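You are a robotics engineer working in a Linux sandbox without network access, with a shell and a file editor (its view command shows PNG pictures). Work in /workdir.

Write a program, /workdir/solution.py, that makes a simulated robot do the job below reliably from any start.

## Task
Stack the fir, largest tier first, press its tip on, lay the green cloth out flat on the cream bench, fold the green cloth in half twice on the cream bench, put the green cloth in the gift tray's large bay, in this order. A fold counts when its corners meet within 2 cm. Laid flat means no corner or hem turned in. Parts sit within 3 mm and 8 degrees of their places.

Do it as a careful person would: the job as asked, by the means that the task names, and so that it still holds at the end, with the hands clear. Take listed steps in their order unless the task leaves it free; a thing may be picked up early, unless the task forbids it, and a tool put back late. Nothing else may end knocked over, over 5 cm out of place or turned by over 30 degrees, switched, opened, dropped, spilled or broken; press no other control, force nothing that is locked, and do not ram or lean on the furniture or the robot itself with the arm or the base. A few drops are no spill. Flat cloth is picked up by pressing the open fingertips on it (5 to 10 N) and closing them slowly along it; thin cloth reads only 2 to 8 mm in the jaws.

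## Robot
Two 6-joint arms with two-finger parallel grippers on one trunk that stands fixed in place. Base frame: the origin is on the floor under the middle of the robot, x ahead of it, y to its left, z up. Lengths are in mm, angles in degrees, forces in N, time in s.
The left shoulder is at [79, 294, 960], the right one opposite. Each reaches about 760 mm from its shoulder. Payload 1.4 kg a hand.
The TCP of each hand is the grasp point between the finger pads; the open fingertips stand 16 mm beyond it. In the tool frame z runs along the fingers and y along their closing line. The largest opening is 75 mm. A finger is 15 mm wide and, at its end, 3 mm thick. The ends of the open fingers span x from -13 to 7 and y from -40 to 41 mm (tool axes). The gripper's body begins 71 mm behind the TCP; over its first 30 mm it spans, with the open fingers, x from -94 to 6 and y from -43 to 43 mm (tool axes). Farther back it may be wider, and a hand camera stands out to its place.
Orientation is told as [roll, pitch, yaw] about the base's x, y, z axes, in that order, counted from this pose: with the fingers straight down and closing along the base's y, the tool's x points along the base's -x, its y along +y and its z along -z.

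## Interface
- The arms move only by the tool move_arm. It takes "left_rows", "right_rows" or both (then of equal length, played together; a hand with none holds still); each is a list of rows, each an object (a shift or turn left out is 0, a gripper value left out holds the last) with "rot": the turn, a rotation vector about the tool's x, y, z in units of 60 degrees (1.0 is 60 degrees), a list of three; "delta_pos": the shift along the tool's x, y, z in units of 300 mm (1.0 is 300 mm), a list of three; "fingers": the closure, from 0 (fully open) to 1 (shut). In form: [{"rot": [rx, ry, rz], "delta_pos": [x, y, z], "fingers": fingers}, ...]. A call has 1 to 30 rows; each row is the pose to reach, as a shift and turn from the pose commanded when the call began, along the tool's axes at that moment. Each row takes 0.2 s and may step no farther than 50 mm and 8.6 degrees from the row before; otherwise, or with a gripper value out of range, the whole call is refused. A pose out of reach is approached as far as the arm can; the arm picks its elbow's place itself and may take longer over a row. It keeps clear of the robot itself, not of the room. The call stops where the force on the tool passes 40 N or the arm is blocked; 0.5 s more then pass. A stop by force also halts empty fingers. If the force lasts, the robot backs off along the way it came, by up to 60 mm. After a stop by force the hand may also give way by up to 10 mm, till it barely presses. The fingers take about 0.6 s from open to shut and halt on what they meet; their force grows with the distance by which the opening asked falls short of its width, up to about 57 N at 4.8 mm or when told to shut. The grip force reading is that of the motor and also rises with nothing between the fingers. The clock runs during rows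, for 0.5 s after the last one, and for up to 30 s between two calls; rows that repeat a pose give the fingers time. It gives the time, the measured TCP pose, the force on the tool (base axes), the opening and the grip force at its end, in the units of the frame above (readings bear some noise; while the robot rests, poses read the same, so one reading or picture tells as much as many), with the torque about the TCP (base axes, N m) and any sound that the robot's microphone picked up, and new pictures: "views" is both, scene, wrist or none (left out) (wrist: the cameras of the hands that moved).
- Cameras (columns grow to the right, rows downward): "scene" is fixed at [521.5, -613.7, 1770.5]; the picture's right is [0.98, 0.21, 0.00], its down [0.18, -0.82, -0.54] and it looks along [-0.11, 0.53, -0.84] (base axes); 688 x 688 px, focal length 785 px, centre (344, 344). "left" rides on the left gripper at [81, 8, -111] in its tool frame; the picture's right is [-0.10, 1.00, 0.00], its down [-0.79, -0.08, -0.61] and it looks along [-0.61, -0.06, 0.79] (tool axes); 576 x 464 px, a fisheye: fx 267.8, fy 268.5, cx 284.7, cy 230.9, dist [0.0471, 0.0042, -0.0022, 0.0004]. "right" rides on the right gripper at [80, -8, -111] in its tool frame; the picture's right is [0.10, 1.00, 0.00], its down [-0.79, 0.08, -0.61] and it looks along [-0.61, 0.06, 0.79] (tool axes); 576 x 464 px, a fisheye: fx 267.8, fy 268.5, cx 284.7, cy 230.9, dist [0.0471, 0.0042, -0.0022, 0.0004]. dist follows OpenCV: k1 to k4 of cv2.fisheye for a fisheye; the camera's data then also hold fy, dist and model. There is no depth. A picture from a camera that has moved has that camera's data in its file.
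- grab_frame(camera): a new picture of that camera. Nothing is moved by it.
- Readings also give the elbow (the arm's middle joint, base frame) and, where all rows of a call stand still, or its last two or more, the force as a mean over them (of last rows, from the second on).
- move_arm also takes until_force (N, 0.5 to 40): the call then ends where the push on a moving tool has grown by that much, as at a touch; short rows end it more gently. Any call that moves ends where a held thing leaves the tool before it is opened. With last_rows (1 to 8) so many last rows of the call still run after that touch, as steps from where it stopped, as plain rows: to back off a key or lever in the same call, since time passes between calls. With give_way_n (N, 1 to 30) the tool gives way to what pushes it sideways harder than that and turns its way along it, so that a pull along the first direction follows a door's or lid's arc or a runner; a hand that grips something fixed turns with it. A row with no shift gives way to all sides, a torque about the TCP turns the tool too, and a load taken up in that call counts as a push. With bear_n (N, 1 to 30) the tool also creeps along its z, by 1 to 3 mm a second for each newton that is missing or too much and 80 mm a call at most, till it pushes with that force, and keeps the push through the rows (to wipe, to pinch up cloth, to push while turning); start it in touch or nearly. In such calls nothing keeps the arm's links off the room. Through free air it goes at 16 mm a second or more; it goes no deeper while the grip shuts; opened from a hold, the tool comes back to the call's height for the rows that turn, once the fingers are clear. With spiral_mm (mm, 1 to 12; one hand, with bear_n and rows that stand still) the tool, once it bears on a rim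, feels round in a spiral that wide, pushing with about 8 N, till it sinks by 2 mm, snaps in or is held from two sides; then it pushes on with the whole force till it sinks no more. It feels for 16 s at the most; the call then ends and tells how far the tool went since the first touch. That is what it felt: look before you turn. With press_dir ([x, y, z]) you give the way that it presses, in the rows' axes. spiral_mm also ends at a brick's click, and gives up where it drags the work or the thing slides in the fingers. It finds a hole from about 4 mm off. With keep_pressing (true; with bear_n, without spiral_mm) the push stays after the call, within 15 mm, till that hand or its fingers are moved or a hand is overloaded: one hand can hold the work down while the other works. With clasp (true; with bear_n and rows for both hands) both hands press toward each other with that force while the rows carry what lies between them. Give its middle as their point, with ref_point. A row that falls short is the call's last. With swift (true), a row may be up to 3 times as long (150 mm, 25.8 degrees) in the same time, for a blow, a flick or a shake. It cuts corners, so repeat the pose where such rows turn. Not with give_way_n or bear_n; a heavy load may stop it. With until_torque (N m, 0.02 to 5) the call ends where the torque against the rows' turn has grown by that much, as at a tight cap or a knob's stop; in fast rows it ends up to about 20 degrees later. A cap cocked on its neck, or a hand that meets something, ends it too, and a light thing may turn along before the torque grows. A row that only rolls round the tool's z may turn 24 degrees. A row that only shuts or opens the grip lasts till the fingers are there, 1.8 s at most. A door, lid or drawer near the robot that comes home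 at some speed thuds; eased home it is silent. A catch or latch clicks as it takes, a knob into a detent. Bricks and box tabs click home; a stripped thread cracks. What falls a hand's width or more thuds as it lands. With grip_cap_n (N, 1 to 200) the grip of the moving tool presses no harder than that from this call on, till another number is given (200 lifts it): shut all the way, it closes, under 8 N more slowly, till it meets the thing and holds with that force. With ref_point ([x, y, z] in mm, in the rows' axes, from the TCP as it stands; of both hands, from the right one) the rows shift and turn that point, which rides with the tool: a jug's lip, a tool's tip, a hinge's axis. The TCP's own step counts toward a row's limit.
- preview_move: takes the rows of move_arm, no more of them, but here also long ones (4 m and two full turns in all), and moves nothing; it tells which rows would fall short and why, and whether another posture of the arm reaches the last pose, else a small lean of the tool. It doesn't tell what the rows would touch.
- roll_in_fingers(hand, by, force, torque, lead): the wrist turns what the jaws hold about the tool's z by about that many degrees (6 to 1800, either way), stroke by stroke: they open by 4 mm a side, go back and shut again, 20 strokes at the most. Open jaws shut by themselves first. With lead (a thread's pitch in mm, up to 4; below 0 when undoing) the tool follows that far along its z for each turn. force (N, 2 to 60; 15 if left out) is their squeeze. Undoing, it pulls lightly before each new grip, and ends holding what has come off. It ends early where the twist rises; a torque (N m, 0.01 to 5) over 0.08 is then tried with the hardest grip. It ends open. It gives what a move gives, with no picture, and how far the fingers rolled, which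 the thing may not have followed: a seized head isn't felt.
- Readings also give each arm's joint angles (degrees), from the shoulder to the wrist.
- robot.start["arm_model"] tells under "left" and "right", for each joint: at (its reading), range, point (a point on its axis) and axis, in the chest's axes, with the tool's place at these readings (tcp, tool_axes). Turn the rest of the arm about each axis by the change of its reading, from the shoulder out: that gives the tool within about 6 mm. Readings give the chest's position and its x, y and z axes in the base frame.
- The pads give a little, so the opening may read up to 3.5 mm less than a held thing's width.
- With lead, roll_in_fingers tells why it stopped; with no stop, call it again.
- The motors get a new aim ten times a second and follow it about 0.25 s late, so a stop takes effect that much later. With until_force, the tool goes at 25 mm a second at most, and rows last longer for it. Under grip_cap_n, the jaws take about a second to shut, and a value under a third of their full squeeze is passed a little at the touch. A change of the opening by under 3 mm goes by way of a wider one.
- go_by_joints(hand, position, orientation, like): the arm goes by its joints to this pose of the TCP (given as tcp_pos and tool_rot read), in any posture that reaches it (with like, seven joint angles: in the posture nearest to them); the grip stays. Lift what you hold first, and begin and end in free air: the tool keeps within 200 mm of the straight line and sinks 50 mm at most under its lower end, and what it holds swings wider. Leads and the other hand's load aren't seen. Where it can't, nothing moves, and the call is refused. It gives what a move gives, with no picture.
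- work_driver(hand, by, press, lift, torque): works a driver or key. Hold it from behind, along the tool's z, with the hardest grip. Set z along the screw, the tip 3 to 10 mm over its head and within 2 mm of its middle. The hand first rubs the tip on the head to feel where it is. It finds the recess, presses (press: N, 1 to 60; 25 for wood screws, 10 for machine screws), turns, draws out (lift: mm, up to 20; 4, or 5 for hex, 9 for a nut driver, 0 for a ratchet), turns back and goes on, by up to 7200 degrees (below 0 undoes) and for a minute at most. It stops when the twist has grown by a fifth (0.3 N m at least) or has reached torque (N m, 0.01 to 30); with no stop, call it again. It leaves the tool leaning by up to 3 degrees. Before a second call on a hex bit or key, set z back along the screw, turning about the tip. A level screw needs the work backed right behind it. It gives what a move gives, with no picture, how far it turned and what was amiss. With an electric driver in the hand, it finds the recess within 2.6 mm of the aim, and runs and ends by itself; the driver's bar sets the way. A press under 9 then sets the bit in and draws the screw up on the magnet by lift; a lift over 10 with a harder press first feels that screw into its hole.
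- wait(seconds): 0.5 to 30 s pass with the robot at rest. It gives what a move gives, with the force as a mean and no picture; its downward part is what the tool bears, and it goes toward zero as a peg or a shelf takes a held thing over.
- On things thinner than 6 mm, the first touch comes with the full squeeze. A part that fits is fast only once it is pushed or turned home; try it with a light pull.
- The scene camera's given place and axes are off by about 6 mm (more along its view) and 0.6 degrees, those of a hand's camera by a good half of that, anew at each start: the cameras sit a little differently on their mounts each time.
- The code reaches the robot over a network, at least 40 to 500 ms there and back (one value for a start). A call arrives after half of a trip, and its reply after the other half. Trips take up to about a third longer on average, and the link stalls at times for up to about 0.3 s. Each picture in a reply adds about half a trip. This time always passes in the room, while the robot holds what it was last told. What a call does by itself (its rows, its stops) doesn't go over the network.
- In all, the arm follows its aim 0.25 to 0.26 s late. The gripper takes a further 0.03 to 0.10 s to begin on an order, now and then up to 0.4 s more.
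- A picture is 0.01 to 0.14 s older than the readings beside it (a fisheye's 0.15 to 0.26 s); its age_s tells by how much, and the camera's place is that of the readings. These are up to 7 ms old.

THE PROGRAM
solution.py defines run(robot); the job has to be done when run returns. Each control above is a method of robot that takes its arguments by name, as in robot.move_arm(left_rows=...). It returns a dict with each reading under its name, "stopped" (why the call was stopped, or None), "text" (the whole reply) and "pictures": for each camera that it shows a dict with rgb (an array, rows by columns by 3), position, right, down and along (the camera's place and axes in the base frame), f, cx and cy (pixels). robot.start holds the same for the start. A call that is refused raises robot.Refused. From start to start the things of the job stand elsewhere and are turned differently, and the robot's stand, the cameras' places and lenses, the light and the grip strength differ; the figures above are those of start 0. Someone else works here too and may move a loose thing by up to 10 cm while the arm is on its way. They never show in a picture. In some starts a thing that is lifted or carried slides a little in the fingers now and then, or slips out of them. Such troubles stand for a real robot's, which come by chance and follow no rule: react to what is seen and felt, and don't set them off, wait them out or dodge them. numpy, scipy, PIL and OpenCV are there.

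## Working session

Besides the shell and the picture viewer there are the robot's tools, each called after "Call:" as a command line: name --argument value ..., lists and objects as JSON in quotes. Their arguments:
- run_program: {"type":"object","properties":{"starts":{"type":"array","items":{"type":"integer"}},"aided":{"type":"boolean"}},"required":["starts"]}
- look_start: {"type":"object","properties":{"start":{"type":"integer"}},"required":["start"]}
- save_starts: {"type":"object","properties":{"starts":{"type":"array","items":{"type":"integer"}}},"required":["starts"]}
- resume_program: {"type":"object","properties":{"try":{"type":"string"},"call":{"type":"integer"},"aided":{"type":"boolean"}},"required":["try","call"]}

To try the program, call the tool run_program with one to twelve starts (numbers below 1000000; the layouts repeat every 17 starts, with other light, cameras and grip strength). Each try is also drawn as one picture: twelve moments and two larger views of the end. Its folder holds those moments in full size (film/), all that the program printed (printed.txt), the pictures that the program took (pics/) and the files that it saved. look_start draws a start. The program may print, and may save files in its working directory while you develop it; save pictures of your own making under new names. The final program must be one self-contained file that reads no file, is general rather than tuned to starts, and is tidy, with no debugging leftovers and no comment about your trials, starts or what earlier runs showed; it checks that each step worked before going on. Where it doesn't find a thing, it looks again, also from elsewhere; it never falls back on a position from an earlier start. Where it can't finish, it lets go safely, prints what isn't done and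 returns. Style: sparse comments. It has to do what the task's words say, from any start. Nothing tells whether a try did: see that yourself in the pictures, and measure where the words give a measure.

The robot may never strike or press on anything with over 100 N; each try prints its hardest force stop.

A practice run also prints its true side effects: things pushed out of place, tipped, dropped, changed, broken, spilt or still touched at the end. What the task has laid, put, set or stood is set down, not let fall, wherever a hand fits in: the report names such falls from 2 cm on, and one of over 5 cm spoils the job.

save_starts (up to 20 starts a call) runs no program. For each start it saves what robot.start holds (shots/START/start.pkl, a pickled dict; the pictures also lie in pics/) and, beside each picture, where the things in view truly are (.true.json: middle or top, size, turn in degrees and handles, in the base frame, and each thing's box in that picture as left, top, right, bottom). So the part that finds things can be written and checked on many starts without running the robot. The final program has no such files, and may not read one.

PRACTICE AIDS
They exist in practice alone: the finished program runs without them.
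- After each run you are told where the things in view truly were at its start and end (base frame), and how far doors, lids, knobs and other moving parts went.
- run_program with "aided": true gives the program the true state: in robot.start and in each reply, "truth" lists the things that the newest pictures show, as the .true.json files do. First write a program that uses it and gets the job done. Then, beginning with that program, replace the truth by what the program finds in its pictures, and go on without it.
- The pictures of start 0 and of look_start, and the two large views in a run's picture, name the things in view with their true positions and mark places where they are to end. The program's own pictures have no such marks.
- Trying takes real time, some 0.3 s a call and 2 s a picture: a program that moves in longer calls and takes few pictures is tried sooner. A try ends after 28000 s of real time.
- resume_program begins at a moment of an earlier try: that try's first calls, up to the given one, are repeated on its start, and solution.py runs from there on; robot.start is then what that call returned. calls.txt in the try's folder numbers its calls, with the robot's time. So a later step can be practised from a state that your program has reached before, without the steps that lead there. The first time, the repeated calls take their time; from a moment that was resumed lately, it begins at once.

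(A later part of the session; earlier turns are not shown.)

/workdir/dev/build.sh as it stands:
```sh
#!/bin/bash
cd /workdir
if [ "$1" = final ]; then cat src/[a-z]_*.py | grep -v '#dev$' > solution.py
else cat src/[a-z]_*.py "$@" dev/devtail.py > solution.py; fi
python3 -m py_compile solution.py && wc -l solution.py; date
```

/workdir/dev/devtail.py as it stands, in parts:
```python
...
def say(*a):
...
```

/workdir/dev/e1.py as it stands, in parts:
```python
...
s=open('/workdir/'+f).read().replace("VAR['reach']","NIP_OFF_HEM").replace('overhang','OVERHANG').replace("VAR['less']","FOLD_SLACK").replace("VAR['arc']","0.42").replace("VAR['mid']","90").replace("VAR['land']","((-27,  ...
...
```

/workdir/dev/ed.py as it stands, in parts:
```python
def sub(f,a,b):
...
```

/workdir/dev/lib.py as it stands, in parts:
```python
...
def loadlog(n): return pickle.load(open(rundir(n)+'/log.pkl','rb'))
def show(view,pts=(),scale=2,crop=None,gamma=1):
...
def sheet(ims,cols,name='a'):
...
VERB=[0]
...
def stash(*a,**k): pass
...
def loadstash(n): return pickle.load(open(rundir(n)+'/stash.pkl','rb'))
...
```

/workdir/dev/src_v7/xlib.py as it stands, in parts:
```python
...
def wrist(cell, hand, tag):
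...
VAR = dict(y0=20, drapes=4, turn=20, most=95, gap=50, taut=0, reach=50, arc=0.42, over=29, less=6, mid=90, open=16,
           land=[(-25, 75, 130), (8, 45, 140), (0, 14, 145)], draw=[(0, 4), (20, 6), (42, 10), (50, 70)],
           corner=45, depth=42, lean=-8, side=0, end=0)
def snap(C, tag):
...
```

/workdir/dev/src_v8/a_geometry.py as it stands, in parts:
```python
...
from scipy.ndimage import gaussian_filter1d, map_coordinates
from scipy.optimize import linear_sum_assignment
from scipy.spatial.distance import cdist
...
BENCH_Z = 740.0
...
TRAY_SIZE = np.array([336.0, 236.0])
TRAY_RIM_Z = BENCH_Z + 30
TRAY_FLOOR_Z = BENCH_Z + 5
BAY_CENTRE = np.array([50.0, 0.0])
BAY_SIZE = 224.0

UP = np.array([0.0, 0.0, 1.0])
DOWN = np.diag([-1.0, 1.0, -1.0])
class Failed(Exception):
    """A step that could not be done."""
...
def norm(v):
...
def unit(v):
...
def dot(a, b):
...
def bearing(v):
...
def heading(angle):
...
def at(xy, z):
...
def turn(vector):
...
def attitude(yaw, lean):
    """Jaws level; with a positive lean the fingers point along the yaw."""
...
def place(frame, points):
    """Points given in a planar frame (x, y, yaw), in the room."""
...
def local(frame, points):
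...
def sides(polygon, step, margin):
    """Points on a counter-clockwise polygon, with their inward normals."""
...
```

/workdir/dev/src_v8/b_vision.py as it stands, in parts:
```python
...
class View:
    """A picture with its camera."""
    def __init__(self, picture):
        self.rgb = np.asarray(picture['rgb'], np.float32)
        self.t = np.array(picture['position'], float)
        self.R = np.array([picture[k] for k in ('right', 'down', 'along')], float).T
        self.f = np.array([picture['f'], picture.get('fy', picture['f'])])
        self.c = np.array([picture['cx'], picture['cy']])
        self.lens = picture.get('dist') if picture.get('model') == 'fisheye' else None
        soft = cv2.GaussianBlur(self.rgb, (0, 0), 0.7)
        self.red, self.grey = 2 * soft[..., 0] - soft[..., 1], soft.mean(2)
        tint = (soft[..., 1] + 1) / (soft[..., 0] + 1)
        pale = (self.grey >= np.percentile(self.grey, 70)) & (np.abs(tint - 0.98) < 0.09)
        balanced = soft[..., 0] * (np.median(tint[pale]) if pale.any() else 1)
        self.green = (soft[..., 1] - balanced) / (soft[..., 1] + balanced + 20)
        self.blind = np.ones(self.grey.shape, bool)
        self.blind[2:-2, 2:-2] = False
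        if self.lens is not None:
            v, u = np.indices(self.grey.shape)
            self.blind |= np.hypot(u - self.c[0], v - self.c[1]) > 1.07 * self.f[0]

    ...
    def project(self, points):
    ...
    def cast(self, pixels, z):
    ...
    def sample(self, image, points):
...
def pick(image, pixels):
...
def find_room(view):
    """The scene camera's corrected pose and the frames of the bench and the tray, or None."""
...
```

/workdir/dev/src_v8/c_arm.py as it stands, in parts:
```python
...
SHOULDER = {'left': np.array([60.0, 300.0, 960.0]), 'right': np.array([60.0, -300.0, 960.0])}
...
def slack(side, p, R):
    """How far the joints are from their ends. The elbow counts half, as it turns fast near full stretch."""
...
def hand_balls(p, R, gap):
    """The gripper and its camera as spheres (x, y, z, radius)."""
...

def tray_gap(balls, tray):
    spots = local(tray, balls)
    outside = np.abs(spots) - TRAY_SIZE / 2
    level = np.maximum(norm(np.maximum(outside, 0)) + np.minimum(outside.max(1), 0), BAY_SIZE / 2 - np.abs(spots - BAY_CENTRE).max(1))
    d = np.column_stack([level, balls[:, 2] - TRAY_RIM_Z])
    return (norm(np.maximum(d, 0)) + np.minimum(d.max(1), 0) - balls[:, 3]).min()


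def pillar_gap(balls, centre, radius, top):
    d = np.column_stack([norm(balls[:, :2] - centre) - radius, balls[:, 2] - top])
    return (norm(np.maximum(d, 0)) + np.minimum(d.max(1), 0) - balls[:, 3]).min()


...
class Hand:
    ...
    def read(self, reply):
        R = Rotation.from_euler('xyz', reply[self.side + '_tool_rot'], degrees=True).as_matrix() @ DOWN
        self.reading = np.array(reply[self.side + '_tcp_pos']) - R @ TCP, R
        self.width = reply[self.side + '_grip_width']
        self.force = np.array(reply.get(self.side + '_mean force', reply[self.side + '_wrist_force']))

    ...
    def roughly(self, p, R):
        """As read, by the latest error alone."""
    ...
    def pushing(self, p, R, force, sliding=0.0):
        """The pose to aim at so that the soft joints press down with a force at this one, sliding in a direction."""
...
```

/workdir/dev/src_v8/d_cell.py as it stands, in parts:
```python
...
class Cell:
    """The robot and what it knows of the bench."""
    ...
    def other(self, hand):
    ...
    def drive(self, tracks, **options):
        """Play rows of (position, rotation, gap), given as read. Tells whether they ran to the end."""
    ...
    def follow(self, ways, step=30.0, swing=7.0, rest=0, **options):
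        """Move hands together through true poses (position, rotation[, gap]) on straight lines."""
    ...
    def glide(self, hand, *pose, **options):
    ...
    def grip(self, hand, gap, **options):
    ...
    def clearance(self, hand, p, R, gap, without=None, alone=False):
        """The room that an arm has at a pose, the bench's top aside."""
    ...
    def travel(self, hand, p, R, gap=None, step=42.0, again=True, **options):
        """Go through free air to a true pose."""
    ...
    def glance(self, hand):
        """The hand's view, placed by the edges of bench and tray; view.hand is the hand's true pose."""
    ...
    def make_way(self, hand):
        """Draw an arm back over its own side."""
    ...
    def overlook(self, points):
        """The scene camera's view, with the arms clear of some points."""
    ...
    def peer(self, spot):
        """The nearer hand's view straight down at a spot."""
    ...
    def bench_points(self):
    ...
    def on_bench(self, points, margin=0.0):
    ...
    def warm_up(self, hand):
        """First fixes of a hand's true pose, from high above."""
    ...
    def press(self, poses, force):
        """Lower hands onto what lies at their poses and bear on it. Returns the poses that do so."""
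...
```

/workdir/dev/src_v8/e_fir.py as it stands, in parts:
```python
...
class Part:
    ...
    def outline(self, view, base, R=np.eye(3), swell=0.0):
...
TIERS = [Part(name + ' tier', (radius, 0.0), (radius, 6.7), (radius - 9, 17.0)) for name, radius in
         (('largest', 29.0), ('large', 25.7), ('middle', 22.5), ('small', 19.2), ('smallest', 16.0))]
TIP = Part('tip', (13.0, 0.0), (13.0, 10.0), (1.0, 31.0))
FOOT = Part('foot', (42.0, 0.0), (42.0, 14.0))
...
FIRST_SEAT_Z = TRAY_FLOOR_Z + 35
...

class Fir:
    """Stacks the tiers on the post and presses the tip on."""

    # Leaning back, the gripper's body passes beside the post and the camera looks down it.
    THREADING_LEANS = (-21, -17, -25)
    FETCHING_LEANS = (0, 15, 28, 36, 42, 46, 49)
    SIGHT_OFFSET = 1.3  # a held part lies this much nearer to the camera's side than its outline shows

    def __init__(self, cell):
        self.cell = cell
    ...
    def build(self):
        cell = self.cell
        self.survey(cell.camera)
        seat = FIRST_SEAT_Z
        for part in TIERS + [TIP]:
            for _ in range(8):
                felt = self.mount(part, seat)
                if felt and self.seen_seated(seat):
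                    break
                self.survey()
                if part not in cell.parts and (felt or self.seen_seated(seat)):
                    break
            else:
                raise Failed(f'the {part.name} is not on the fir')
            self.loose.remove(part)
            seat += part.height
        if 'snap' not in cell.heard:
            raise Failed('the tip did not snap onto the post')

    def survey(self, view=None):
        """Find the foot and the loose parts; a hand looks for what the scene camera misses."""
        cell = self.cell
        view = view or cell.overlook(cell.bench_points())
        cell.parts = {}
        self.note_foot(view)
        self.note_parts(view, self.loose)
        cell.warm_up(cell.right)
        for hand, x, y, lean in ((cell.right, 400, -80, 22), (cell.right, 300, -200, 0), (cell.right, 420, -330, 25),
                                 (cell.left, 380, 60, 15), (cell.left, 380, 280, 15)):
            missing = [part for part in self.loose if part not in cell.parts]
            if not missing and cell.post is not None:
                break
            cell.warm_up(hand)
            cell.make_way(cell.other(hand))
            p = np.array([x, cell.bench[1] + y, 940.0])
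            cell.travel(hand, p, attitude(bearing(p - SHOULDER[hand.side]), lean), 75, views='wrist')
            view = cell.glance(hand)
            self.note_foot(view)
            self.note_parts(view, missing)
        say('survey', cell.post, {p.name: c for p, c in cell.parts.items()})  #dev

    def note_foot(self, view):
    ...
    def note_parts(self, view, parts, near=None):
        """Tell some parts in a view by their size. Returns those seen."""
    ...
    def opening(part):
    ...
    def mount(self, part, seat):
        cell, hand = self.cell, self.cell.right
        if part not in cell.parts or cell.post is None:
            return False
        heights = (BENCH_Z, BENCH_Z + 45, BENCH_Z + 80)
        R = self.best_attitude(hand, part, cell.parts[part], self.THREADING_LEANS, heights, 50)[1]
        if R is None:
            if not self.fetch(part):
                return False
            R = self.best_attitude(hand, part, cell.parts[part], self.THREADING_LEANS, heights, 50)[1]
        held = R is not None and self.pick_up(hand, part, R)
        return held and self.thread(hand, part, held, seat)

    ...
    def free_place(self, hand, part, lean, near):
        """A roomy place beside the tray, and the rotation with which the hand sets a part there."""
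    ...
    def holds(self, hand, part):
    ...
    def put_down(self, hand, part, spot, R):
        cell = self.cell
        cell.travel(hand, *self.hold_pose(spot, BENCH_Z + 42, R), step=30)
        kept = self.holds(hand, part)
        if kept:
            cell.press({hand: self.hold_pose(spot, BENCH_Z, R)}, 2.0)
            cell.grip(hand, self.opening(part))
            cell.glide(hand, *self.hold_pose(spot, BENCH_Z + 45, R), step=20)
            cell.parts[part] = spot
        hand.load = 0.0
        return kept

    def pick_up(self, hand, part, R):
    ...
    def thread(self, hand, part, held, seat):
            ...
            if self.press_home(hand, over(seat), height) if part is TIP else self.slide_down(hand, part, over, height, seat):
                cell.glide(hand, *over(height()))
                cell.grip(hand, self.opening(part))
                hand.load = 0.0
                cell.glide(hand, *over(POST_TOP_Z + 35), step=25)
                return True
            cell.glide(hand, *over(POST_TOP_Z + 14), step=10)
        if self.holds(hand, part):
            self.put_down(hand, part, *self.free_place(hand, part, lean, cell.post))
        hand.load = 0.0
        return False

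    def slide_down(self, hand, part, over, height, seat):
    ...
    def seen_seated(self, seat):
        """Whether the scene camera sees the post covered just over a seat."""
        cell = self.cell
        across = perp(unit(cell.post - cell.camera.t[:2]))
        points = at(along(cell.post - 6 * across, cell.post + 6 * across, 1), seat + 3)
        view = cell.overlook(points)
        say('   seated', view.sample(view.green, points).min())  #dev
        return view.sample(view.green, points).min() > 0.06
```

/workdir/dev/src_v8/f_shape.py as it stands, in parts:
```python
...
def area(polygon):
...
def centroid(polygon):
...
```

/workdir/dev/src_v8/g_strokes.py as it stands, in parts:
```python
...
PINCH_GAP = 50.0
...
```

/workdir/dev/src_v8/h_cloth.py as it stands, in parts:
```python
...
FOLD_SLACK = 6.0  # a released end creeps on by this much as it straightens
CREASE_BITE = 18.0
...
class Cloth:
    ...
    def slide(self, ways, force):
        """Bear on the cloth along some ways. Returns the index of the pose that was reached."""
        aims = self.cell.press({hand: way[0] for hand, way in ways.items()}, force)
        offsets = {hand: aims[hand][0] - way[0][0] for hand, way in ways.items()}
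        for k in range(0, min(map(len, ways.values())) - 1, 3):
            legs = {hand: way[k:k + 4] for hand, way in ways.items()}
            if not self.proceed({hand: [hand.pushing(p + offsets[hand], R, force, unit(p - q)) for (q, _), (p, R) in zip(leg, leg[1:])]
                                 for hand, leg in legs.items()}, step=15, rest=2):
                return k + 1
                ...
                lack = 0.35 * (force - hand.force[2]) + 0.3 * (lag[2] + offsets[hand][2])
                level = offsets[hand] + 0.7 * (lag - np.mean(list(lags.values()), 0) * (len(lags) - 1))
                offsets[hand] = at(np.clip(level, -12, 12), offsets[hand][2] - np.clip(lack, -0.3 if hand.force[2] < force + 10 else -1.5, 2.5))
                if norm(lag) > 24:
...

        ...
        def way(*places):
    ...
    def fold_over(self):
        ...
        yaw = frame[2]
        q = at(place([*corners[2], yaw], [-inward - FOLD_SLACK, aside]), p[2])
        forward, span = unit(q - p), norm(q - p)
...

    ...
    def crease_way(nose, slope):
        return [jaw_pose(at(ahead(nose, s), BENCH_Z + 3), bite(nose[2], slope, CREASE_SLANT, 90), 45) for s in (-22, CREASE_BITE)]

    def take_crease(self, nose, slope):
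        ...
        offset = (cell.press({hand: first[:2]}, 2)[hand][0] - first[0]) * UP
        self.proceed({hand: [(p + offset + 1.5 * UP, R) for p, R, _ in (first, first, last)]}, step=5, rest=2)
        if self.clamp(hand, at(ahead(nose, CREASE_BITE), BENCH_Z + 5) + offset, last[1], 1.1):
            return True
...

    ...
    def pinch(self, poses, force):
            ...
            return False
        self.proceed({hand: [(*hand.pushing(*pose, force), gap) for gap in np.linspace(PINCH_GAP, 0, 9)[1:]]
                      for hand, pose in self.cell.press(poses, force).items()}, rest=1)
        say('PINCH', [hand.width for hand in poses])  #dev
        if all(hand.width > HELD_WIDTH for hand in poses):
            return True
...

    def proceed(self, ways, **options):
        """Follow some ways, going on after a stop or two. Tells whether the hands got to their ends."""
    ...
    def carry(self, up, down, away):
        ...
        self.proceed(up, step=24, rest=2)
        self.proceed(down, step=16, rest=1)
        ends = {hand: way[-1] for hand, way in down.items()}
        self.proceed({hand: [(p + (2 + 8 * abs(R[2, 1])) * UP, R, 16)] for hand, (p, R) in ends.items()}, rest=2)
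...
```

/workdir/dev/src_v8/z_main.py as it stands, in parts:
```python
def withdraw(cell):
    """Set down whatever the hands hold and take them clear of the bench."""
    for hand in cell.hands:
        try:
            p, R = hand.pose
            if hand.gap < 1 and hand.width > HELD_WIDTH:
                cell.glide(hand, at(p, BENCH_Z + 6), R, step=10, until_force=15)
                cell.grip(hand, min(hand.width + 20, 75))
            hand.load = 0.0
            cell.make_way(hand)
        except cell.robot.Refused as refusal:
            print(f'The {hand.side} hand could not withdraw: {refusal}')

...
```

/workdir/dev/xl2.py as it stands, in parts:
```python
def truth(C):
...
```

```bash
cd /workdir/dev; cat ed.py; python3 - <<'E'
from ed import *
sub('c_arm',"""        self.force = np.array(""","""        self.torque = np.array(reply[self.side + '_ft_torque'])
        self.force = np.array(""")
sub('h_cloth',"""        self.proceed({hand: [(*hand.pushing(*pose, force), gap) for gap in np.linspace(PINCH_GAP, 0, 9)[1:]]
                      for hand, pose in self.cell.press(poses, force).items()}, rest=1)
        say('PINCH', [hand.width for hand in poses])  #dev
""","""        aims = self.cell.press(poses, force)
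        # Unless both fingertips bear alike, one drags the cloth along and the ridge forms off the middle.
        for _ in range(5):
            torques = {hand: hand.torque @ R[:, 0] for hand, (_, R) in aims.items()}
            say('   torques', np.array(list(torques.values())) * 100)  #dev
            if max(map(abs, torques.values())) < 0.08:
                break
            aims = {hand: (p, R @ turn([2.5 * torques[hand], 0, 0])) for hand, (p, R) in aims.items()}
            self.cell.follow({hand: [hand.pushing(*pose, force)] for hand, pose in aims.items()}, rest=2)
        self.proceed({hand: [(*hand.pushing(*pose, force), gap) for gap in np.linspace(PINCH_GAP, 0, 9)[1:]]
                      for hand, pose in aims.items()}, rest=1)
        say('PINCH', [hand.width for hand in poses]); wrist(self.cell, self.cell.left, 'pinched'); snap(self, 'pinched')  #dev
""")
sub('h_cloth',"""        self.proceed(down, step=16, rest=1)
""","""        snap(self, 'up')  #dev
        self.proceed(down, step=16, rest=1)
        snap(self, 'down')  #dev
""")
sub('h_cloth',"p + offset + 1.5 * UP, R) for p, R, _ in (first, first, last)","p + offset, R) for p, R, _ in (first, first, last)")
sub('h_cloth',"for s in (-22, CREASE_BITE)","for s in (-16, CREASE_BITE)")
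sub('h_cloth',"[-inward - FOLD_SLACK, aside]","[-inward - FOLD_SLACK, aside - 2]")
E
grep -n -B8 -A3 'stopped in row' ../runs/030_start22/say.txt | cut -c1-220 | tail -14; grep -n -B3 -A3 'stopped in row' ../runs/030_start30/say.txt | cut -c1-220 | tail -8
```

```text
def sub(f,a,b):
    f='/workdir/'+f; s=open(f).read(); assert s.count(a)==1,(f,a[:60],s.count(a)); open(f,'w').write(s.replace(a,b))
def between(f,a,b,new):
    f='/workdir/'+f; s=open(f).read(); assert s.count(a)==1,(f,a,s.count(a)); i=s.index(a); j=s.index(b,i) if b else len(s); open(f,'w').write(s[:i]+new+s[j:])
30-  . 18 r t 39.8 n 25 [116.8 -508.4 985.4] e [1.1 -0.8 0.5] F [0. 0.6 0.2] w 0.0 
--
441-SHEET [392.5 -42.7 90.8] [9, 5, 4, 3] [179. 148. 185. 153.] area 1.022
442-TRUE [[325, 49, 741], [322, 48, 741], [320, 46, 743], [319, 38, 744]] 0.28 775.0
443-nose [393.8 -133.7 90.8] 257.33056121947146 35.44245543911724
444-  . 244 r t 533.6 n 19 [393.3 -146. 800.5] e [-0.7 -1.6 -2. ] F [-0. -0.2 0.6] w 44.8 
445-   glance right 35 / 38 twist [0.9 -0.4 -2.8 -0.2 -2.2 2.6] x [-0. 0.7 0. 0.1 -0.1 0.1] sd [4.6 3.2 4.1] [3.2 1. 1.8]
446-   shows 118 1.0
447-  . 245 r t 535.6 n 5 [392.2 -145.2 768.6] e [-1.8 -0.8 -0.8] F [0. -0.2 1.1] w 44.8 
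448-  . 246 r t 537.3 n 5 [393.4 -144.9 761.6] e [-2.1 1. 2.9] F [-2.2 -1.7 4.7] w 44.8 
449:  . 247 r t 539.3 n 11 [396.4 -126.4 762.4] e [0. 0. 0.] F [0.1 0. -0.2] w 44.8 stopped in row 7 (right hand): the force on the tool passed its limit at 40 N (the readings are from after the stop); the commanded pose
450-  . 249 r t 542.7 n 12 [393.1 -114.2 746.8] e [-0.5 1.5 1.8] F [-0.1 0.9 2.5] w 3.8 {'stops so far': '1, the hardest at 40 N'}
451-PINCH [3.8]
452-  . 251 r t 549.9 n 42 [441. -381.7 785.1] e [-1. -0.1 -0.1] F [-2.1 1.2 -0.1] w 3.4 {'stops so far': '1, the hardest at 40 N'}
478-   shows 110 1.0
479-  . 266 r t 558.9 n 5 [373.4 56.5 770. ] e [-1.4 -0.1 0.5] F [-0. -0.5 1.1] w 44.9 
480-  . 267 r t 560.6 n 5 [373.5 56.6 761.9] e [-1.1 2.2 4.4] F [-2.7 -3.5 5. ] w 44.9 
481:  . 268 r t 562.6 n 14 [380.9 76.9 763.3] e [0. 0. 0.] F [-0.1 0.4 0.4] w 44.9 stopped in row 7 (right hand): the force on the tool passed its limit at 40 N (the readings are from after the stop); the commanded pose 
482-  . 270 r t 566.3 n 13 [382.5 102.4 749.3] e [1.3 1.4 4.3] F [0.2 0.2 2.2] w 1.7 {'stops so far': '1, the hardest at 40 N'}
483-PINCH [1.7]
484-  . 272 r t 573.5 n 48 [442. -209.1 791.4] e [-1. -0. -0.6] F [-3.4 0.4 0.7] w 1.7 {'stops so far': '1, the hardest at 40 N'}Traceback (most recent call last):
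  File "<stdin>", line 2, in <module>
  File "/workdir/dev/ed.py", line 2, in sub
    f='/workdir/'+f; s=open(f).read(); assert s.count(a)==1,(f,a[:60],s.count(a)); open(f,'w').write(s.replace(a,b))
                       ~~~~^^^
FileNotFoundError: [Errno 2] No such file or directory: '/workdir/c_arm'
```

```bash
cd /workdir/dev; cat > ed.py <<'E'
def path(f): return '/workdir/'+f if '/' in f else f'/workdir/src/{f}.py'
def sub(f,a,b):
    f=path(f); s=open(f).read(); assert s.count(a)==1,(f,a[:60],s.count(a)); open(f,'w').write(s.replace(a,b))
def between(f,a,b,new):
    f=path(f); s=open(f).read(); assert s.count(a)==1,(f,a,s.count(a)); i=s.index(a); j=s.index(b,i) if b else len(s); open(f,'w').write(s[:i]+new+s[j:])
E
python3 - <<'E'
from ed import *
sub('c_arm',"""        self.force = np.array(""","""        self.torque = np.array(reply[self.side + '_ft_torque'])
        self.force = np.array(""")
sub('h_cloth',"""        self.proceed({hand: [(*hand.pushing(*pose, force), gap) for gap in np.linspace(PINCH_GAP, 0, 9)[1:]]
                      for hand, pose in self.cell.press(poses, force).items()}, rest=1)
        say('PINCH', [hand.width for hand in poses])  #dev
""","""        aims = self.cell.press(poses, force)
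        # Unless both fingertips bear alike, one drags the cloth along and the ridge forms off the middle.
        for _ in range(5):
            torques = {hand: hand.torque @ R[:, 0] for hand, (_, R) in aims.items()}
            say('   torques', np.array(list(torques.values())) * 100)  #dev
            if max(map(abs, torques.values())) < 0.08:
                break
            aims = {hand: (p, R @ turn([2.5 * torques[hand], 0, 0])) for hand, (p, R) in aims.items()}
            self.cell.follow({hand: [hand.pushing(*pose, force)] for hand, pose in aims.items()}, rest=2)
        self.proceed({hand: [(*hand.pushing(*pose, force), gap) for gap in np.linspace(PINCH_GAP, 0, 9)[1:]]
                      for hand, pose in aims.items()}, rest=1)
        say('PINCH', [hand.width for hand in poses]); wrist(self.cell, self.cell.left, 'pinched'); snap(self, 'pinched')  #dev
""")
sub('h_cloth',"""        self.proceed(down, step=16, rest=1)
""","""        snap(self, 'up')  #dev
        self.proceed(down, step=16, rest=1)
        snap(self, 'down')  #dev
""")
sub('h_cloth',"p + offset + 1.5 * UP, R) for p, R, _ in (first, first, last)]}, step=5","p + offset, R) for p, R, _ in (first, first, last)]}, step=3")
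sub('h_cloth',"for s in (-22, CREASE_BITE)","for s in (-16, CREASE_BITE)")
sub('h_cloth',"[-inward - FOLD_SLACK, aside]","[-inward - FOLD_SLACK, aside - 2]")
sub('h_cloth',"last[1], 1.1):","last[1], 1.8 if slope < 40 else 1.1):")
E
for s in 45 47 28 40; do echo == $s; awk '/^STEP d/{n++} n==2' ../runs/034_start$s/say.txt | awk '/^drape/{m=1} /^STEP f/{exit} m' | grep -E '^drape|lags|TRUE' | cut -c1-150 | sed 's/array//g'; done
```

```text
== 45
drape [489.6 97.2 -6.8] 125 [-0.9 -7.9] True
   lags [([0.5, -1.9, 4.2]), ([-1. , -2.6, 2.4])]
   lags [([0.1, -2.9, 3.6]), ([-2.1, -2.8, 1.9])]
   lags [([1.7, -1.1, 3.1]), ([6.4, -6.5, 0.4])]
   lags [([-3.7, -4.6, 3.7]), ([-6.2, 6. , -0.3])]
   lags [([-4.7, 0.8, 4. ]), ([5.1, -1.9, 1.4])]
   lags [([-2.5, 1. , 4.6]), ([-3.1, -1.6, 1.3])]
   lags [([-1.7, 0.3, 5. ]), ([0.1, -0.1, 1.4])]
TRUE [[248, -75, 741], [547, -61, 741], [541, 295, 748], [247, 302, 741]] 0.97 759.0
== 47
drape [428.1 109.6 -2.6] 125 [-0. -0.] True
   lags [([1. , -0.4, 1.3]), ([1., -1., 1.])]
   lags [([3.3, 0.6, 0.6]), ([-3.8, 0.3, 1. ])]
   lags [([-6.7, 0.5, 1.9]), ([9.4, 3.6, 0.9])]
   lags [([-0.2, 0.3, 1.4]), ([-8.9, -1.3, 0.7])]
   lags [([-2.5, -0.5, 1.1]), ([-0.6, 0.6, 0.9])]
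   lags [([-1. , -0.4, 1.6]), ([-5.1, 0.7, 0.7])]
TRUE [[248, -80, 741], [543, -61, 741], [530, 301, 741], [229, 297, 741]] 1.0 755.0
== 28
drape [497.7 108.8 -6.2] 125 [-0. -0.] True
   lags [([3.7, -1.5, 3.5]), ([6. , 2.6, 4.9])]
   lags [([3. , -2.5, 3.4]), ([10.3, 1.1, 3.4])]
   lags [([6.4, -0.2, 3.3]), ([5.2, 0.9, 2.7])]
   lags [([-0.7, 1. , 3.5]), ([-0.3, -2.5, 3.8])]
   lags [([0.5, 0.4, 3.5]), ([-5.1, -4.6, 4.4])]
   lags [([-2. , -0.8, 3.7]), ([-3.7, -2.6, 4.3])]
   lags [([-2. , -0.5, 4. ]), ([-0.6, -1.2, 5. ])]
TRUE [[248, -70, 741], [546, -60, 741], [545, 302, 741], [245, 309, 741]] 0.98 756.0
== 40
drape [443.1 115.7 -1.8] 125 [-0. -0.] True
   lags [([3. , 1.4, 2.3]), ([0.4, -2.5, -0.1])]
   lags [([4.4, -0.6, 0.3]), ([0.8, 0.2, -0.4])]
   lags [([0.2, -0. , 0.7]), ([5.2, -2.8, -0.3])]
   lags [([3.3, -1.7, 1.9]), ([1.8, -0.3, -0.4])]
   lags [([-1.2, -1.4, 3.9]), ([-1.4, -0.2, -0.5])]
   lags [([-4. , -2. , 3.8]), ([-2.2, 0.6, -0.6])]
   lags [([-1.9, -2. , 3. ]), ([-2. , 0.2, -0.5])]
TRUE [[248, -73, 741], [547, -65, 741], [543, 307, 741], [244, 303, 741]] 1.0 743.0
```

```bash
cd /workdir/dev; python3 - <<'E'
from lib import *
log=loadlog('30:24'); ims=[]
for c in (68,69,70,71):
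    for k,p in log[c][2]['pictures'].items():
        v=View(p); q=v.project(np.array([370,-142,775.])); h=60 if k=='scene' else 110
        ims.append(cv2.resize(show(v,scale=1,crop=(max(q[0]-h,0),max(q[1]-h,0),q[0]+h,q[1]+h),gamma=.8),(300,300)))
sheet(ims,4)
print([o for o in log[68][2]['truth'] if 'tier' in o['name']][:3])
E
```

```text
[{'name': 'largest fir tier', 'centre': [368.0, -190.0, 787.0], 'size': [58.0, 58.0, 17.0], 'yaw': -74.0, 'tilt': 0, 'foot_top_z': [779.0, 796.0]}, {'name': 'large fir tier', 'centre': [370.0, -142.0, 775.0], 'size': [51.0, 51.0, 17.0], 'yaw': 97.0, 'tilt': 13, 'foot_top_z': [761.0, 790.0]}, {'name': 'middle fir tier', 'centre': [354.0, -75.0, 748.0], 'size': [45.0, 45.0, 17.0], 'yaw': 154.0, 'tilt': 0, 'foot_top_z': [740.0, 757.0]}]
```

View /workdir/dev/a.jpg

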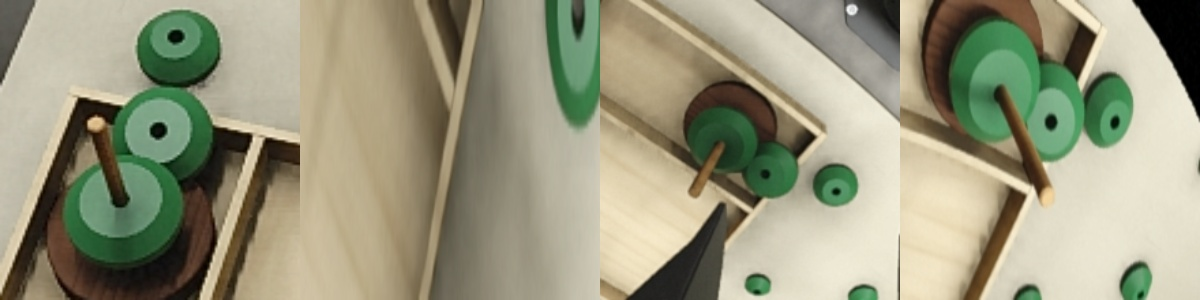

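```bash
cd /workdir/dev; python3 - <<'E'
from ed import *
sub('h_cloth',"offsets[hand] + 0.7 * (lag","offsets[hand] + 0.5 * (lag")
sub('a_geometry',"BAY_SIZE = 224.0\n","BAY_SIZE = 224.0\nSMALL_BAY = np.array([-115.0, 0.0]), np.array([94.0, BAY_SIZE])\n")
between('c_arm',"def tray_gap(","def pillar_gap(",'''def tray_gap(balls, tray):
    spots = local(tray, balls)
    outside = np.abs(spots) - TRAY_SIZE / 2
    hollows = [(size / 2 - np.abs(spots - centre)).min(1) for centre, size in ((BAY_CENTRE, BAY_SIZE), SMALL_BAY)]
    level = np.max([norm(np.maximum(outside, 0)) + np.minimum(outside.max(1), 0), *hollows], 0)
    d = np.column_stack([level, balls[:, 2] - TRAY_RIM_Z])
    return (norm(np.maximum(d, 0)) + np.minimum(d.max(1), 0) - balls[:, 3]).min()


''')
sub('e_fir','''class Fir:
''','''def stray_blobs(view, known):
    """Small green patches beside some known (part, base): their rough place, and their outline's pixels with a mark where it is cut."""
    covered = np.zeros(view.blind.shape, np.uint8)
    for part, base in known:
        cv2.fillConvexPoly(covered, np.int32(np.rint(part.outline(view, base, swell=2.0)[0])), 1)
    covered = (cv2.dilate(covered, np.ones((5, 5))) > 0) | view.blind
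    cut = cv2.dilate(np.uint8(covered), np.ones((5, 5))) > 0
    green = cv2.GaussianBlur(view.green, (0, 0), 1.0)
    peak = cv2.dilate(green, np.ones((9, 9)))
    mask = cv2.morphologyEx(np.uint8((green > np.clip(0.3 * peak, 0.06, 0.12)) & ~covered), cv2.MORPH_OPEN, np.ones((3, 3)))
    blobs = []
    for contour in cv2.findContours(mask, cv2.RETR_EXTERNAL, cv2.CHAIN_APPROX_NONE)[0]:
        points = view.cast(contour[:, 0], BENCH_Z + 18)
        if 200 < area(points) < 6000 and pick(peak, contour[:, 0]).max() > 0.17:
            blobs.append((centroid(points), contour[:, 0], pick(cut, contour[:, 0])))
    return blobs


def fit_fallen(part, sightings):
    """Base and axis of a part that may lie any way up, from its blobs in several views."""
    normals = heading(np.arange(0, 360, 10))
    extremes = [(pixels @ normals.T).argmax(0) for _, _, pixels, _ in sightings]

    def pose(x):
        R = turn([x[3], x[4], 0])
        return x[:3] - 8 * R[:, 2], R

    def misfit(x):
        return np.concatenate([(dot(part.outline(view, *pose(x))[0] - pixels[k], normals) + x[5])[~cut[k]]
                               for (view, _, pixels, cut), k in zip(sightings, extremes)] + [2 * x[5:]])

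    guess = at(np.mean([spot for _, spot, _, _ in sightings], 0), BENCH_Z + 18)
    fits = [least_squares(misfit, [*guess, *tilt * heading(azimuth), 0], loss='soft_l1', f_scale=0.7, x_scale=[1, 1, 1, 4, 4, 1], ftol=1e-3)
            for tilt in (20, 100, 165) for azimuth in range(0, 360, 60)]
    best = min(fits, key=lambda fit: fit.cost * (1 - 0.1 * pose(fit.x)[1][2, 2]))
    say('   fallen', best.x, 'cost', round(best.cost, 1), 'n', len(best.fun), len(sightings), [(round(f.cost), round(norm(f.x[3:5]))) for f in sorted(fits, key=lambda f: f.cost)[:13:3]])  #dev
    return pose(best.x)


class Fir:
''')
sub('e_fir','''            for _ in range(8):
                felt = self.mount(part, seat)
                if felt and self.seen_seated(seat):
                    break
                self.survey()
                if part not in cell.parts and (felt or self.seen_seated(seat)):
                    break
''','''            for attempt in range(8):
                felt = self.mount(part, seat)
                if felt and self.seen_seated(seat):
                    break
                slipped = self.unload()
                views = self.survey()
                if part not in cell.parts and (felt or self.seen_seated(seat)):
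                    break
                if slipped or attempt > 2 or part not in cell.parts:
                    self.rescue(part, views)
''')
sub('e_fir','''        """Find the foot and the loose parts; a hand looks for what the scene camera misses."""
        cell = self.cell
        view = view or cell.overlook(cell.bench_points())
        cell.parts = {}
        self.note_foot(view)
        self.note_parts(view, self.loose)
''','''        """Find the foot and the loose parts; a hand looks for what the scene camera misses. Returns the views."""
        cell = self.cell
        views = [view or cell.overlook(cell.bench_points())]
        cell.parts = {}
        self.note_foot(views[0])
        self.note_parts(views[0], self.loose)
''')
sub('e_fir','''            view = cell.glance(hand)
            self.note_foot(view)
            self.note_parts(view, missing)
        say('survey', cell.post, {p.name: c for p, c in cell.parts.items()})  #dev
''','''            views.append(cell.glance(hand))
            self.note_foot(views[-1])
            self.note_parts(views[-1], missing)
        say('survey', cell.post, {p.name: c for p, c in cell.parts.items()})  #dev
        if cell.post is None:
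            raise Failed("the fir's foot was not found")
        return views
''')
sub('e_fir',"if part not in cell.parts or cell.post is None:\n","if part not in cell.parts:\n")
sub('e_fir','''            cell.parts[part] = spot
        hand.load = 0.0
        return kept
''','''            cell.parts[part], hand.load = spot, 0.0
        return kept

    def unload(self):
        """Tells whether a hand has lost its load on the way."""
        slipped = any(hand.load for hand in self.cell.hands)
        for hand in self.cell.hands:
            hand.load = 0.0
        return slipped
''')
sub('e_fir','''cell.post))
        hand.load = 0.0
        return False
''','''cell.post))
        return False
''')
sub('e_fir','''        return view.sample(view.green, points).min() > 0.06
''','''        return view.sample(view.green, points).min() > 0.06

    def blobs(self, view):
        """What a view shows beside the stacked parts and those known to stand on the bench."""
        cell = self.cell
        known = [(part, at(centre, BENCH_Z)) for part, centre in cell.parts.items()]
        known += [(part, at(cell.post, FIRST_SEAT_Z + k * part.height)) for k, part in enumerate(TIERS) if part not in self.loose]
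        return [blob for blob in stray_blobs(view, known) if cell.on_bench(blob[0], -10)]

    def rescue(self, part, views):
        """Find a fallen part and see to it that it stands upright and free on the bench."""
        cell = self.cell
        cell.parts.pop(part, None)
        spots = np.array([blob[0] for view in views for blob in self.blobs(view)])
        say('rescue', part.name, spots.tolist() and np.int32(spots).tolist())  #dev
        if not len(spots):
            return
        spot = spots[np.minimum(cdist(spots, spots), 40).sum(1).argmin()]
        for _ in range(6):
            pose = self.locate(part, spot)
            if pose is None:
                return
            spot, tilt = pose[0][:2], np.degrees(np.arccos(pose[1][2, 2]))
            say('LOCATED', pose[0] + pose[1][:, 2] * part.height / 2, round(tilt), true_part(cell, part))  #dev
            if tilt < 15 and pose[0][2] < BENCH_Z + 6 and (np.abs(local(cell.tray, spot)) - TRAY_SIZE / 2).max() > part.radius + 8:
                cell.parts[part] = spot
                return
            spot = self.set_upright(part, *pose)

    def locate(self, part, spot):
        """Look at a part from above and from several sides. Returns its base and rotation, or None."""
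        cell, sightings = self.cell, []

        def note(view, reach):
            view.blind = view.blind | view.gripper
            near = [blob for blob in self.blobs(view) if norm(blob[0] - spot) < reach]
            sightings.extend((view, *blob) for blob in sorted(near, key=lambda blob: norm(blob[0] - spot))[:1])
            stash(cell, 'fallen', view, spot=spot, pixels=near and sightings[-1][2:], part=part.name, true=true_part(cell, part))  #dev

        note(cell.peer(spot), 250)
        spot = sightings[0][1] if sightings else spot
        hand = cell.left if spot[1] > 120 else cell.right
        cell.make_way(cell.other(hand))
        radial = bearing(spot - SHOULDER[hand.side][:2])
        for side in (-90, -30, 30, 90):
            for yaw, (short, z) in itertools.product(radial + side + np.array([0, -20, 20]), ((115, 835), (60, 860), (150, 900))):
                p, R = at(spot - short * heading(yaw), float(z)), attitude(yaw, 8)
                if slack(hand.side, *hand.roughly(p, R)) > 4 and cell.clearance(hand, p, R, 75) > 20:
                    cell.travel(hand, p, R, 75, views='wrist')
                    note(cell.glance(hand), 55)
                    break
        return fit_fallen(part, sightings) if len(sightings) > 1 else None

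    def rim_grips(self, hand, part, base, axes):
        """Poses at which a hand can take a fallen part across its rim, as (merit, hand, position, rotation)."""
        cell, middle = self.cell, base + 4 * axes[:, 2]
        floor = TRAY_FLOOR_Z if (np.abs(local(cell.tray, base)) < TRAY_SIZE / 2).all() else BENCH_Z
        for across in at(heading(np.arange(0, 360, 15)), 0.0) @ axes.T:
            for lean, depth in itertools.product(range(-32, 57, 8), (6, 3)) if abs(across[2]) < 0.5 else ():
                down = unit(across * across[2] - UP)
                R = np.column_stack([np.cross(across, down), across, down]) @ turn([0, -lean, 0])
                p = middle + depth * R[:, 2]
                spare = slack(hand.side, *hand.roughly(p + np.outer([0, 50], UP), np.array([R, R]))).min()
                if spare > 3:
                    balls = hand_balls(p, R, 2 * part.radius + 10)
                    room = min(cell.clearance(hand, p, R, 2 * part.radius + 10, alone=True), 8)
                    sunk = -min((balls @ [0, 0, 1, -1]).min() - floor, pillar_gap(balls, cell.post, FOOT.radius, TRAY_FLOOR_Z + FOOT.height), 0)
                    needed = upright_lean(axes[:, 2] @ R)
                    if room > -2 and sunk < 3:
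                        yield room - 3 * sunk + 0.5 * depth + 0.2 * min(spare, 15) - 0.15 * max(needed - 30, -15 - needed, 0), hand, p, R

    def set_upright(self, part, base, axes):
        """Take a fallen part and set it down on a free place, as nearly upright as the hand can. Returns where it is."""
        cell, gap = self.cell, 2 * part.radius + 10
        grips = [grip for hand in cell.hands for grip in self.rim_grips(hand, part, base, axes)]
        if not grips:
            raise Failed(f'the fallen {part.name} is out of reach')
        _, hand, p, R = max(grips, key=lambda grip: grip[0] + 2 * (grip[1] is cell.right))
        say('   grip', hand.side, round(_, 1), p, Rotation.from_matrix(R @ DOWN).as_euler('xyz', degrees=True), round(upright_lean(axes[:, 2] @ R)))  #dev
        cell.warm_up(hand)
        cell.make_way(cell.other(hand))
        above = p + 50 * UP + 15 * at(unit(base[:2] - cell.post), 0.0), R
        cell.travel(hand, *above, gap, views='wrist')
        cell.glance(hand)
        cell.follow({hand: [(p - 12 * R[:, 2] + 12 * UP, R), (p, R)]}, step=8, rest=2)
        cell.glide(hand, 2 * p - hand.pose[0], R, rest=1)
        cell.drive({hand: [(*hand.aim, gap) for gap in (2 * part.radius, 0, 0)]})
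        cell.glide(hand, *above, step=8, rest=1)
        if not self.holds(hand, part):
            cell.follow({hand: [(p + 3 * UP, R), (p + 3 * UP, R, gap), above]}, step=10)
            return base[:2]
        hand.load, needed = part.radius, upright_lean(axes[:, 2] @ R)
        spot, there = self.free_place(hand, part, np.clip(needed, -25, 46), base[:2])
        there = there @ turn([0, np.clip(needed, -25, 46) - np.clip(needed, -32, 60), 0])
        points = (base - p + part.points @ axes.T) @ R @ there.T
        low = min(points[:, 2].min() - 1, (hand_balls(np.zeros(3), there, gap) @ [0, 0, 1, -1]).min() - 1)
        cell.travel(hand, at(spot, BENCH_Z - low + 40), there, step=30)
        cell.glide(hand, at(spot, BENCH_Z - low), there, step=8, rest=2)
        cell.grip(hand, self.opening(part))
        hand.load = 0.0
        cell.glide(hand, at(spot, BENCH_Z - low + 50), there, step=15)
        return spot
''')
sub('e_fir','''class Fir:
''','''def upright_lean(axis):
    """The lean at which an axis, given in the hand's frame, points up."""
    return bearing([-axis[2], -axis[0]])


class Fir:
''')
sub('a_geometry',"import linear_sum_assignment","import least_squares, linear_sum_assignment")
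E
cat >> xlib.py <<'E'
def true_part(cell, part):
    t = cell.robot.truth.get('fir tip' if part is TIP else part.name.replace(' tier', ' fir tier'))
    if not t: return None
    tg = np.array([*cell.robot.truth['gift tray']['centre'][:2], 0])
    return at(place(cell.tray, local(tg, t['centre'])), t['centre'][2]), t['tilt']
E
python3 - <<'E'
from lib import *
for l in (-20,0,30): print(l, upright_lean(UP@attitude(40,l)), upright_lean(UP@(attitude(40,0)@turn([0,-l,0]))))
E
```

```text
-20 -20.0 -20.0
0 -0.0 -0.0
30 29.999999999999996 29.999999999999996
```

```bash
cd /workdir/dev; cat > x14.py <<'E'
def experiment(robot):
    rng = np.random.default_rng(int(abs(robot.start['pictures']['scene']['position'][0]) * 10) + VAR.get('seed', 0))
    todo = {p for p in TIERS + [TIP] if rng.random() < VAR.get('drops', 0.5) + 0.2 * (p is TIP)}
    sight, drive, build = Fir.sight, Cell.drive, Fir.build; armed = []
    def my_sight(self, hand, part, *a):
        if part in todo: todo.remove(part); armed.append(part)
        return sight(self, hand, part, *a)
    def my_drive(self, tracks, **kw):
        if armed:
            (hand, track), = tracks.items(); k = int(rng.uniform(0.45, 1) * len(track))
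            say('DROP', armed.pop().name, k, len(track), track[k][0])
            tracks = {hand: track[:k] + [(p, R, hand.width + 14) for p, R, _ in track[k:] + track[-1:] * 2]}
        return drive(self, tracks, **kw)
    def my_build(self):
        try: build(self)
        except Failed as e:
            print('FIR', e); say('FIRFAIL', e); withdraw(self.cell)
        if VAR.get('fir_only'): raise Failed('x')
    Fir.sight, Cell.drive, Fir.build = my_sight, my_drive, my_build
    main_run(robot)
main_run = run
E
cd ..; dev/build.sh dev/xlib.py dev/x14.py; cd dev; cat > t15.py <<'E'
# dry test of the rescue on the logged slip of 030_start24
from lib import *
VERB[0]=1
log=loadlog('30:24'); S=loadstash('30:24')
class Rb: start=log[0][2]
cell=Cell(Rb); cell.camera,cell.bench,cell.tray=find_room(View(log[68][2]['pictures']['scene']))
fir=Fir(cell); fir.loose=TIERS[1:]+[TIP]; v=cell.camera; fir.note_foot(v); fir.note_parts(v,fir.loose[1:]); print(cell.post,[b[0] for b in fir.blobs(v)])
sg=[(v,*fir.blobs(v)[0])]
for c in (70,71):
    for h in cell.hands: h.read(log[c][2])
    cell.reply={'pictures':dict(log[c][2]['pictures'])}; v=cell.glance(cell.right); B=fir.blobs(v); print([b[0] for b in B]); sg.append((v,*min(B,key=lambda b:norm(b[0]-sg[0][1]))))
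t=time.time(); base,axes=fit_fallen(TIERS[1],sg); print(base,axes[:,2]*100,time.time()-t)
t=time.time(); G=[g for h in cell.hands for g in fir.rim_grips(h,TIERS[1],base,axes)]; print(len(G),time.time()-t); g=max(G,key=lambda g:g[0]); print(g[0],g[1].side,g[2],g[3])
E
python3 t15.py
```

```text
2241 solution.py
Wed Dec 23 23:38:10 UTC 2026
   spots [([512.4, -48.7], 16.0), ([445.6, 64.4], 19.2), ([324.8, 62.1], 12.7)]
[ 366.2 -182. ] [array([361.3, -97.9])]
   glance right 189 / 190 twist [0. 0. 0. 0. 0. 0.] x [-2.  -8.3  9.2 -3.   2.3 -0.4] sd [16.8 16.1 13. ] [0.5 1.1 1. ]
[array([352.5, 389.5]), array([349.1, -72. ]), array([ 375.9, -125.5])]
   glance right 133 / 135 twist [-5.1 -1.5  2.9 -1.1  3.2 -0.8] x [  1.9   7.1 -10.8   0.6   0.4   0. ] sd [5.6 5.4 5.5] [0.7 0.5 0.6]
[array([362.4, -96.8])]
   fallen [354.5 -66.7 749.4  -2.6   4.4  -2.4] cost 134.4 n 75 3 [(134, 176), (134, 5), (134, 6), (134, 5), (135, 177)]
[353.9 -67.1 741.4] [ 7.7  4.6 99.6] 0.5803461074829102
309 0.8361148834228516
12.5 left [354.2 -67.1 742.4] [[-1. -0.  0.]
 [-0.  1. -0.]
 [ 0. -0. -1.]]
```

```bash
cd /workdir/dev; python3 - <<'E'
from ed import *
sub('e_fir','''                slipped = self.unload()
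                views = self.survey()
                if part not in cell.parts and (felt or self.seen_seated(seat)):
                    break
                if slipped or attempt > 2 or part not in cell.parts:
                    self.rescue(part, views)
''','''                for hand in cell.hands:
                    if hand.load:
                        hand.load = 0.0
                        self.rescue(part, hand.pose[0][:2])
                self.survey()
                if attempt > 2 or part not in cell.parts:
                    self.rescue(part, cell.parts.pop(part, cell.post))
                if part not in cell.parts and (felt or self.seen_seated(seat)):
                    break
''')
sub('e_fir',''' misses. Returns the views."""
        cell = self.cell
        views = [view or cell.overlook(cell.bench_points())]
        cell.parts = {}
        self.note_foot(views[0])
        self.note_parts(views[0], self.loose)
''',''' misses."""
        cell = self.cell
        view = view or cell.overlook(cell.bench_points())
        cell.parts = {}
        self.note_foot(view)
        self.note_parts(view, self.loose)
''')
sub('e_fir','''            views.append(cell.glance(hand))
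            self.note_foot(views[-1])
            self.note_parts(views[-1], missing)
''','''            view = cell.glance(hand)
            self.note_foot(view)
            self.note_parts(view, missing)
''')
sub('e_fir',"        return views\n","")
sub('e_fir',"[(part, at(cell.post, FIRST_SEAT_Z + k * part.height)) for k, part in enumerate(TIERS) if part not in self.loose]","[(part, at(cell.post, FIRST_SEAT_Z + 17 * k)) for k, part in enumerate(TIERS + [TIP]) if part not in self.loose[1:]]")
between('e_fir',"    def rescue(","        for _ in range(6):\n            pose",'''    def rescue(self, part, spot):
        """Look for a part that may have fallen near a spot, and see that it stands upright and free on the bench."""
        cell = self.cell
        say('rescue', part.name, spot)  #dev
''')
sub('e_fir','''            view.blind = view.blind | view.gripper
            near =''','''            near =''')
sub('e_fir','''        spot = sightings[0][1] if sightings else spot
''','''        if not sightings:
            note(cell.overlook(cell.bench_points()), np.inf)
            if not sightings:
                return None
            spot = sightings.pop()[1]
            note(cell.peer(spot), 55)
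        spot = sightings[0][1] if sightings else spot
''')
sub('e_fir',"> 0) | view.blind\n","> 0) | view.blind | view.gripper\n")
sub('b_vision',"        self.blind[2:-2, 2:-2] = False\n","        self.blind[2:-2, 2:-2] = False\n        self.gripper = np.zeros_like(self.blind)\n")
sub('dev/x14.py',"track[k:] + track[-1:] * 2]","track[k:k + 2]]")
E
cd ..; dev/build.sh dev/xlib.py dev/x14.py; rm -rf dev/src_v9; cp -r src dev/src_v9
```

```text
2244 solution.py
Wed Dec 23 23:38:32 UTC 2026
```

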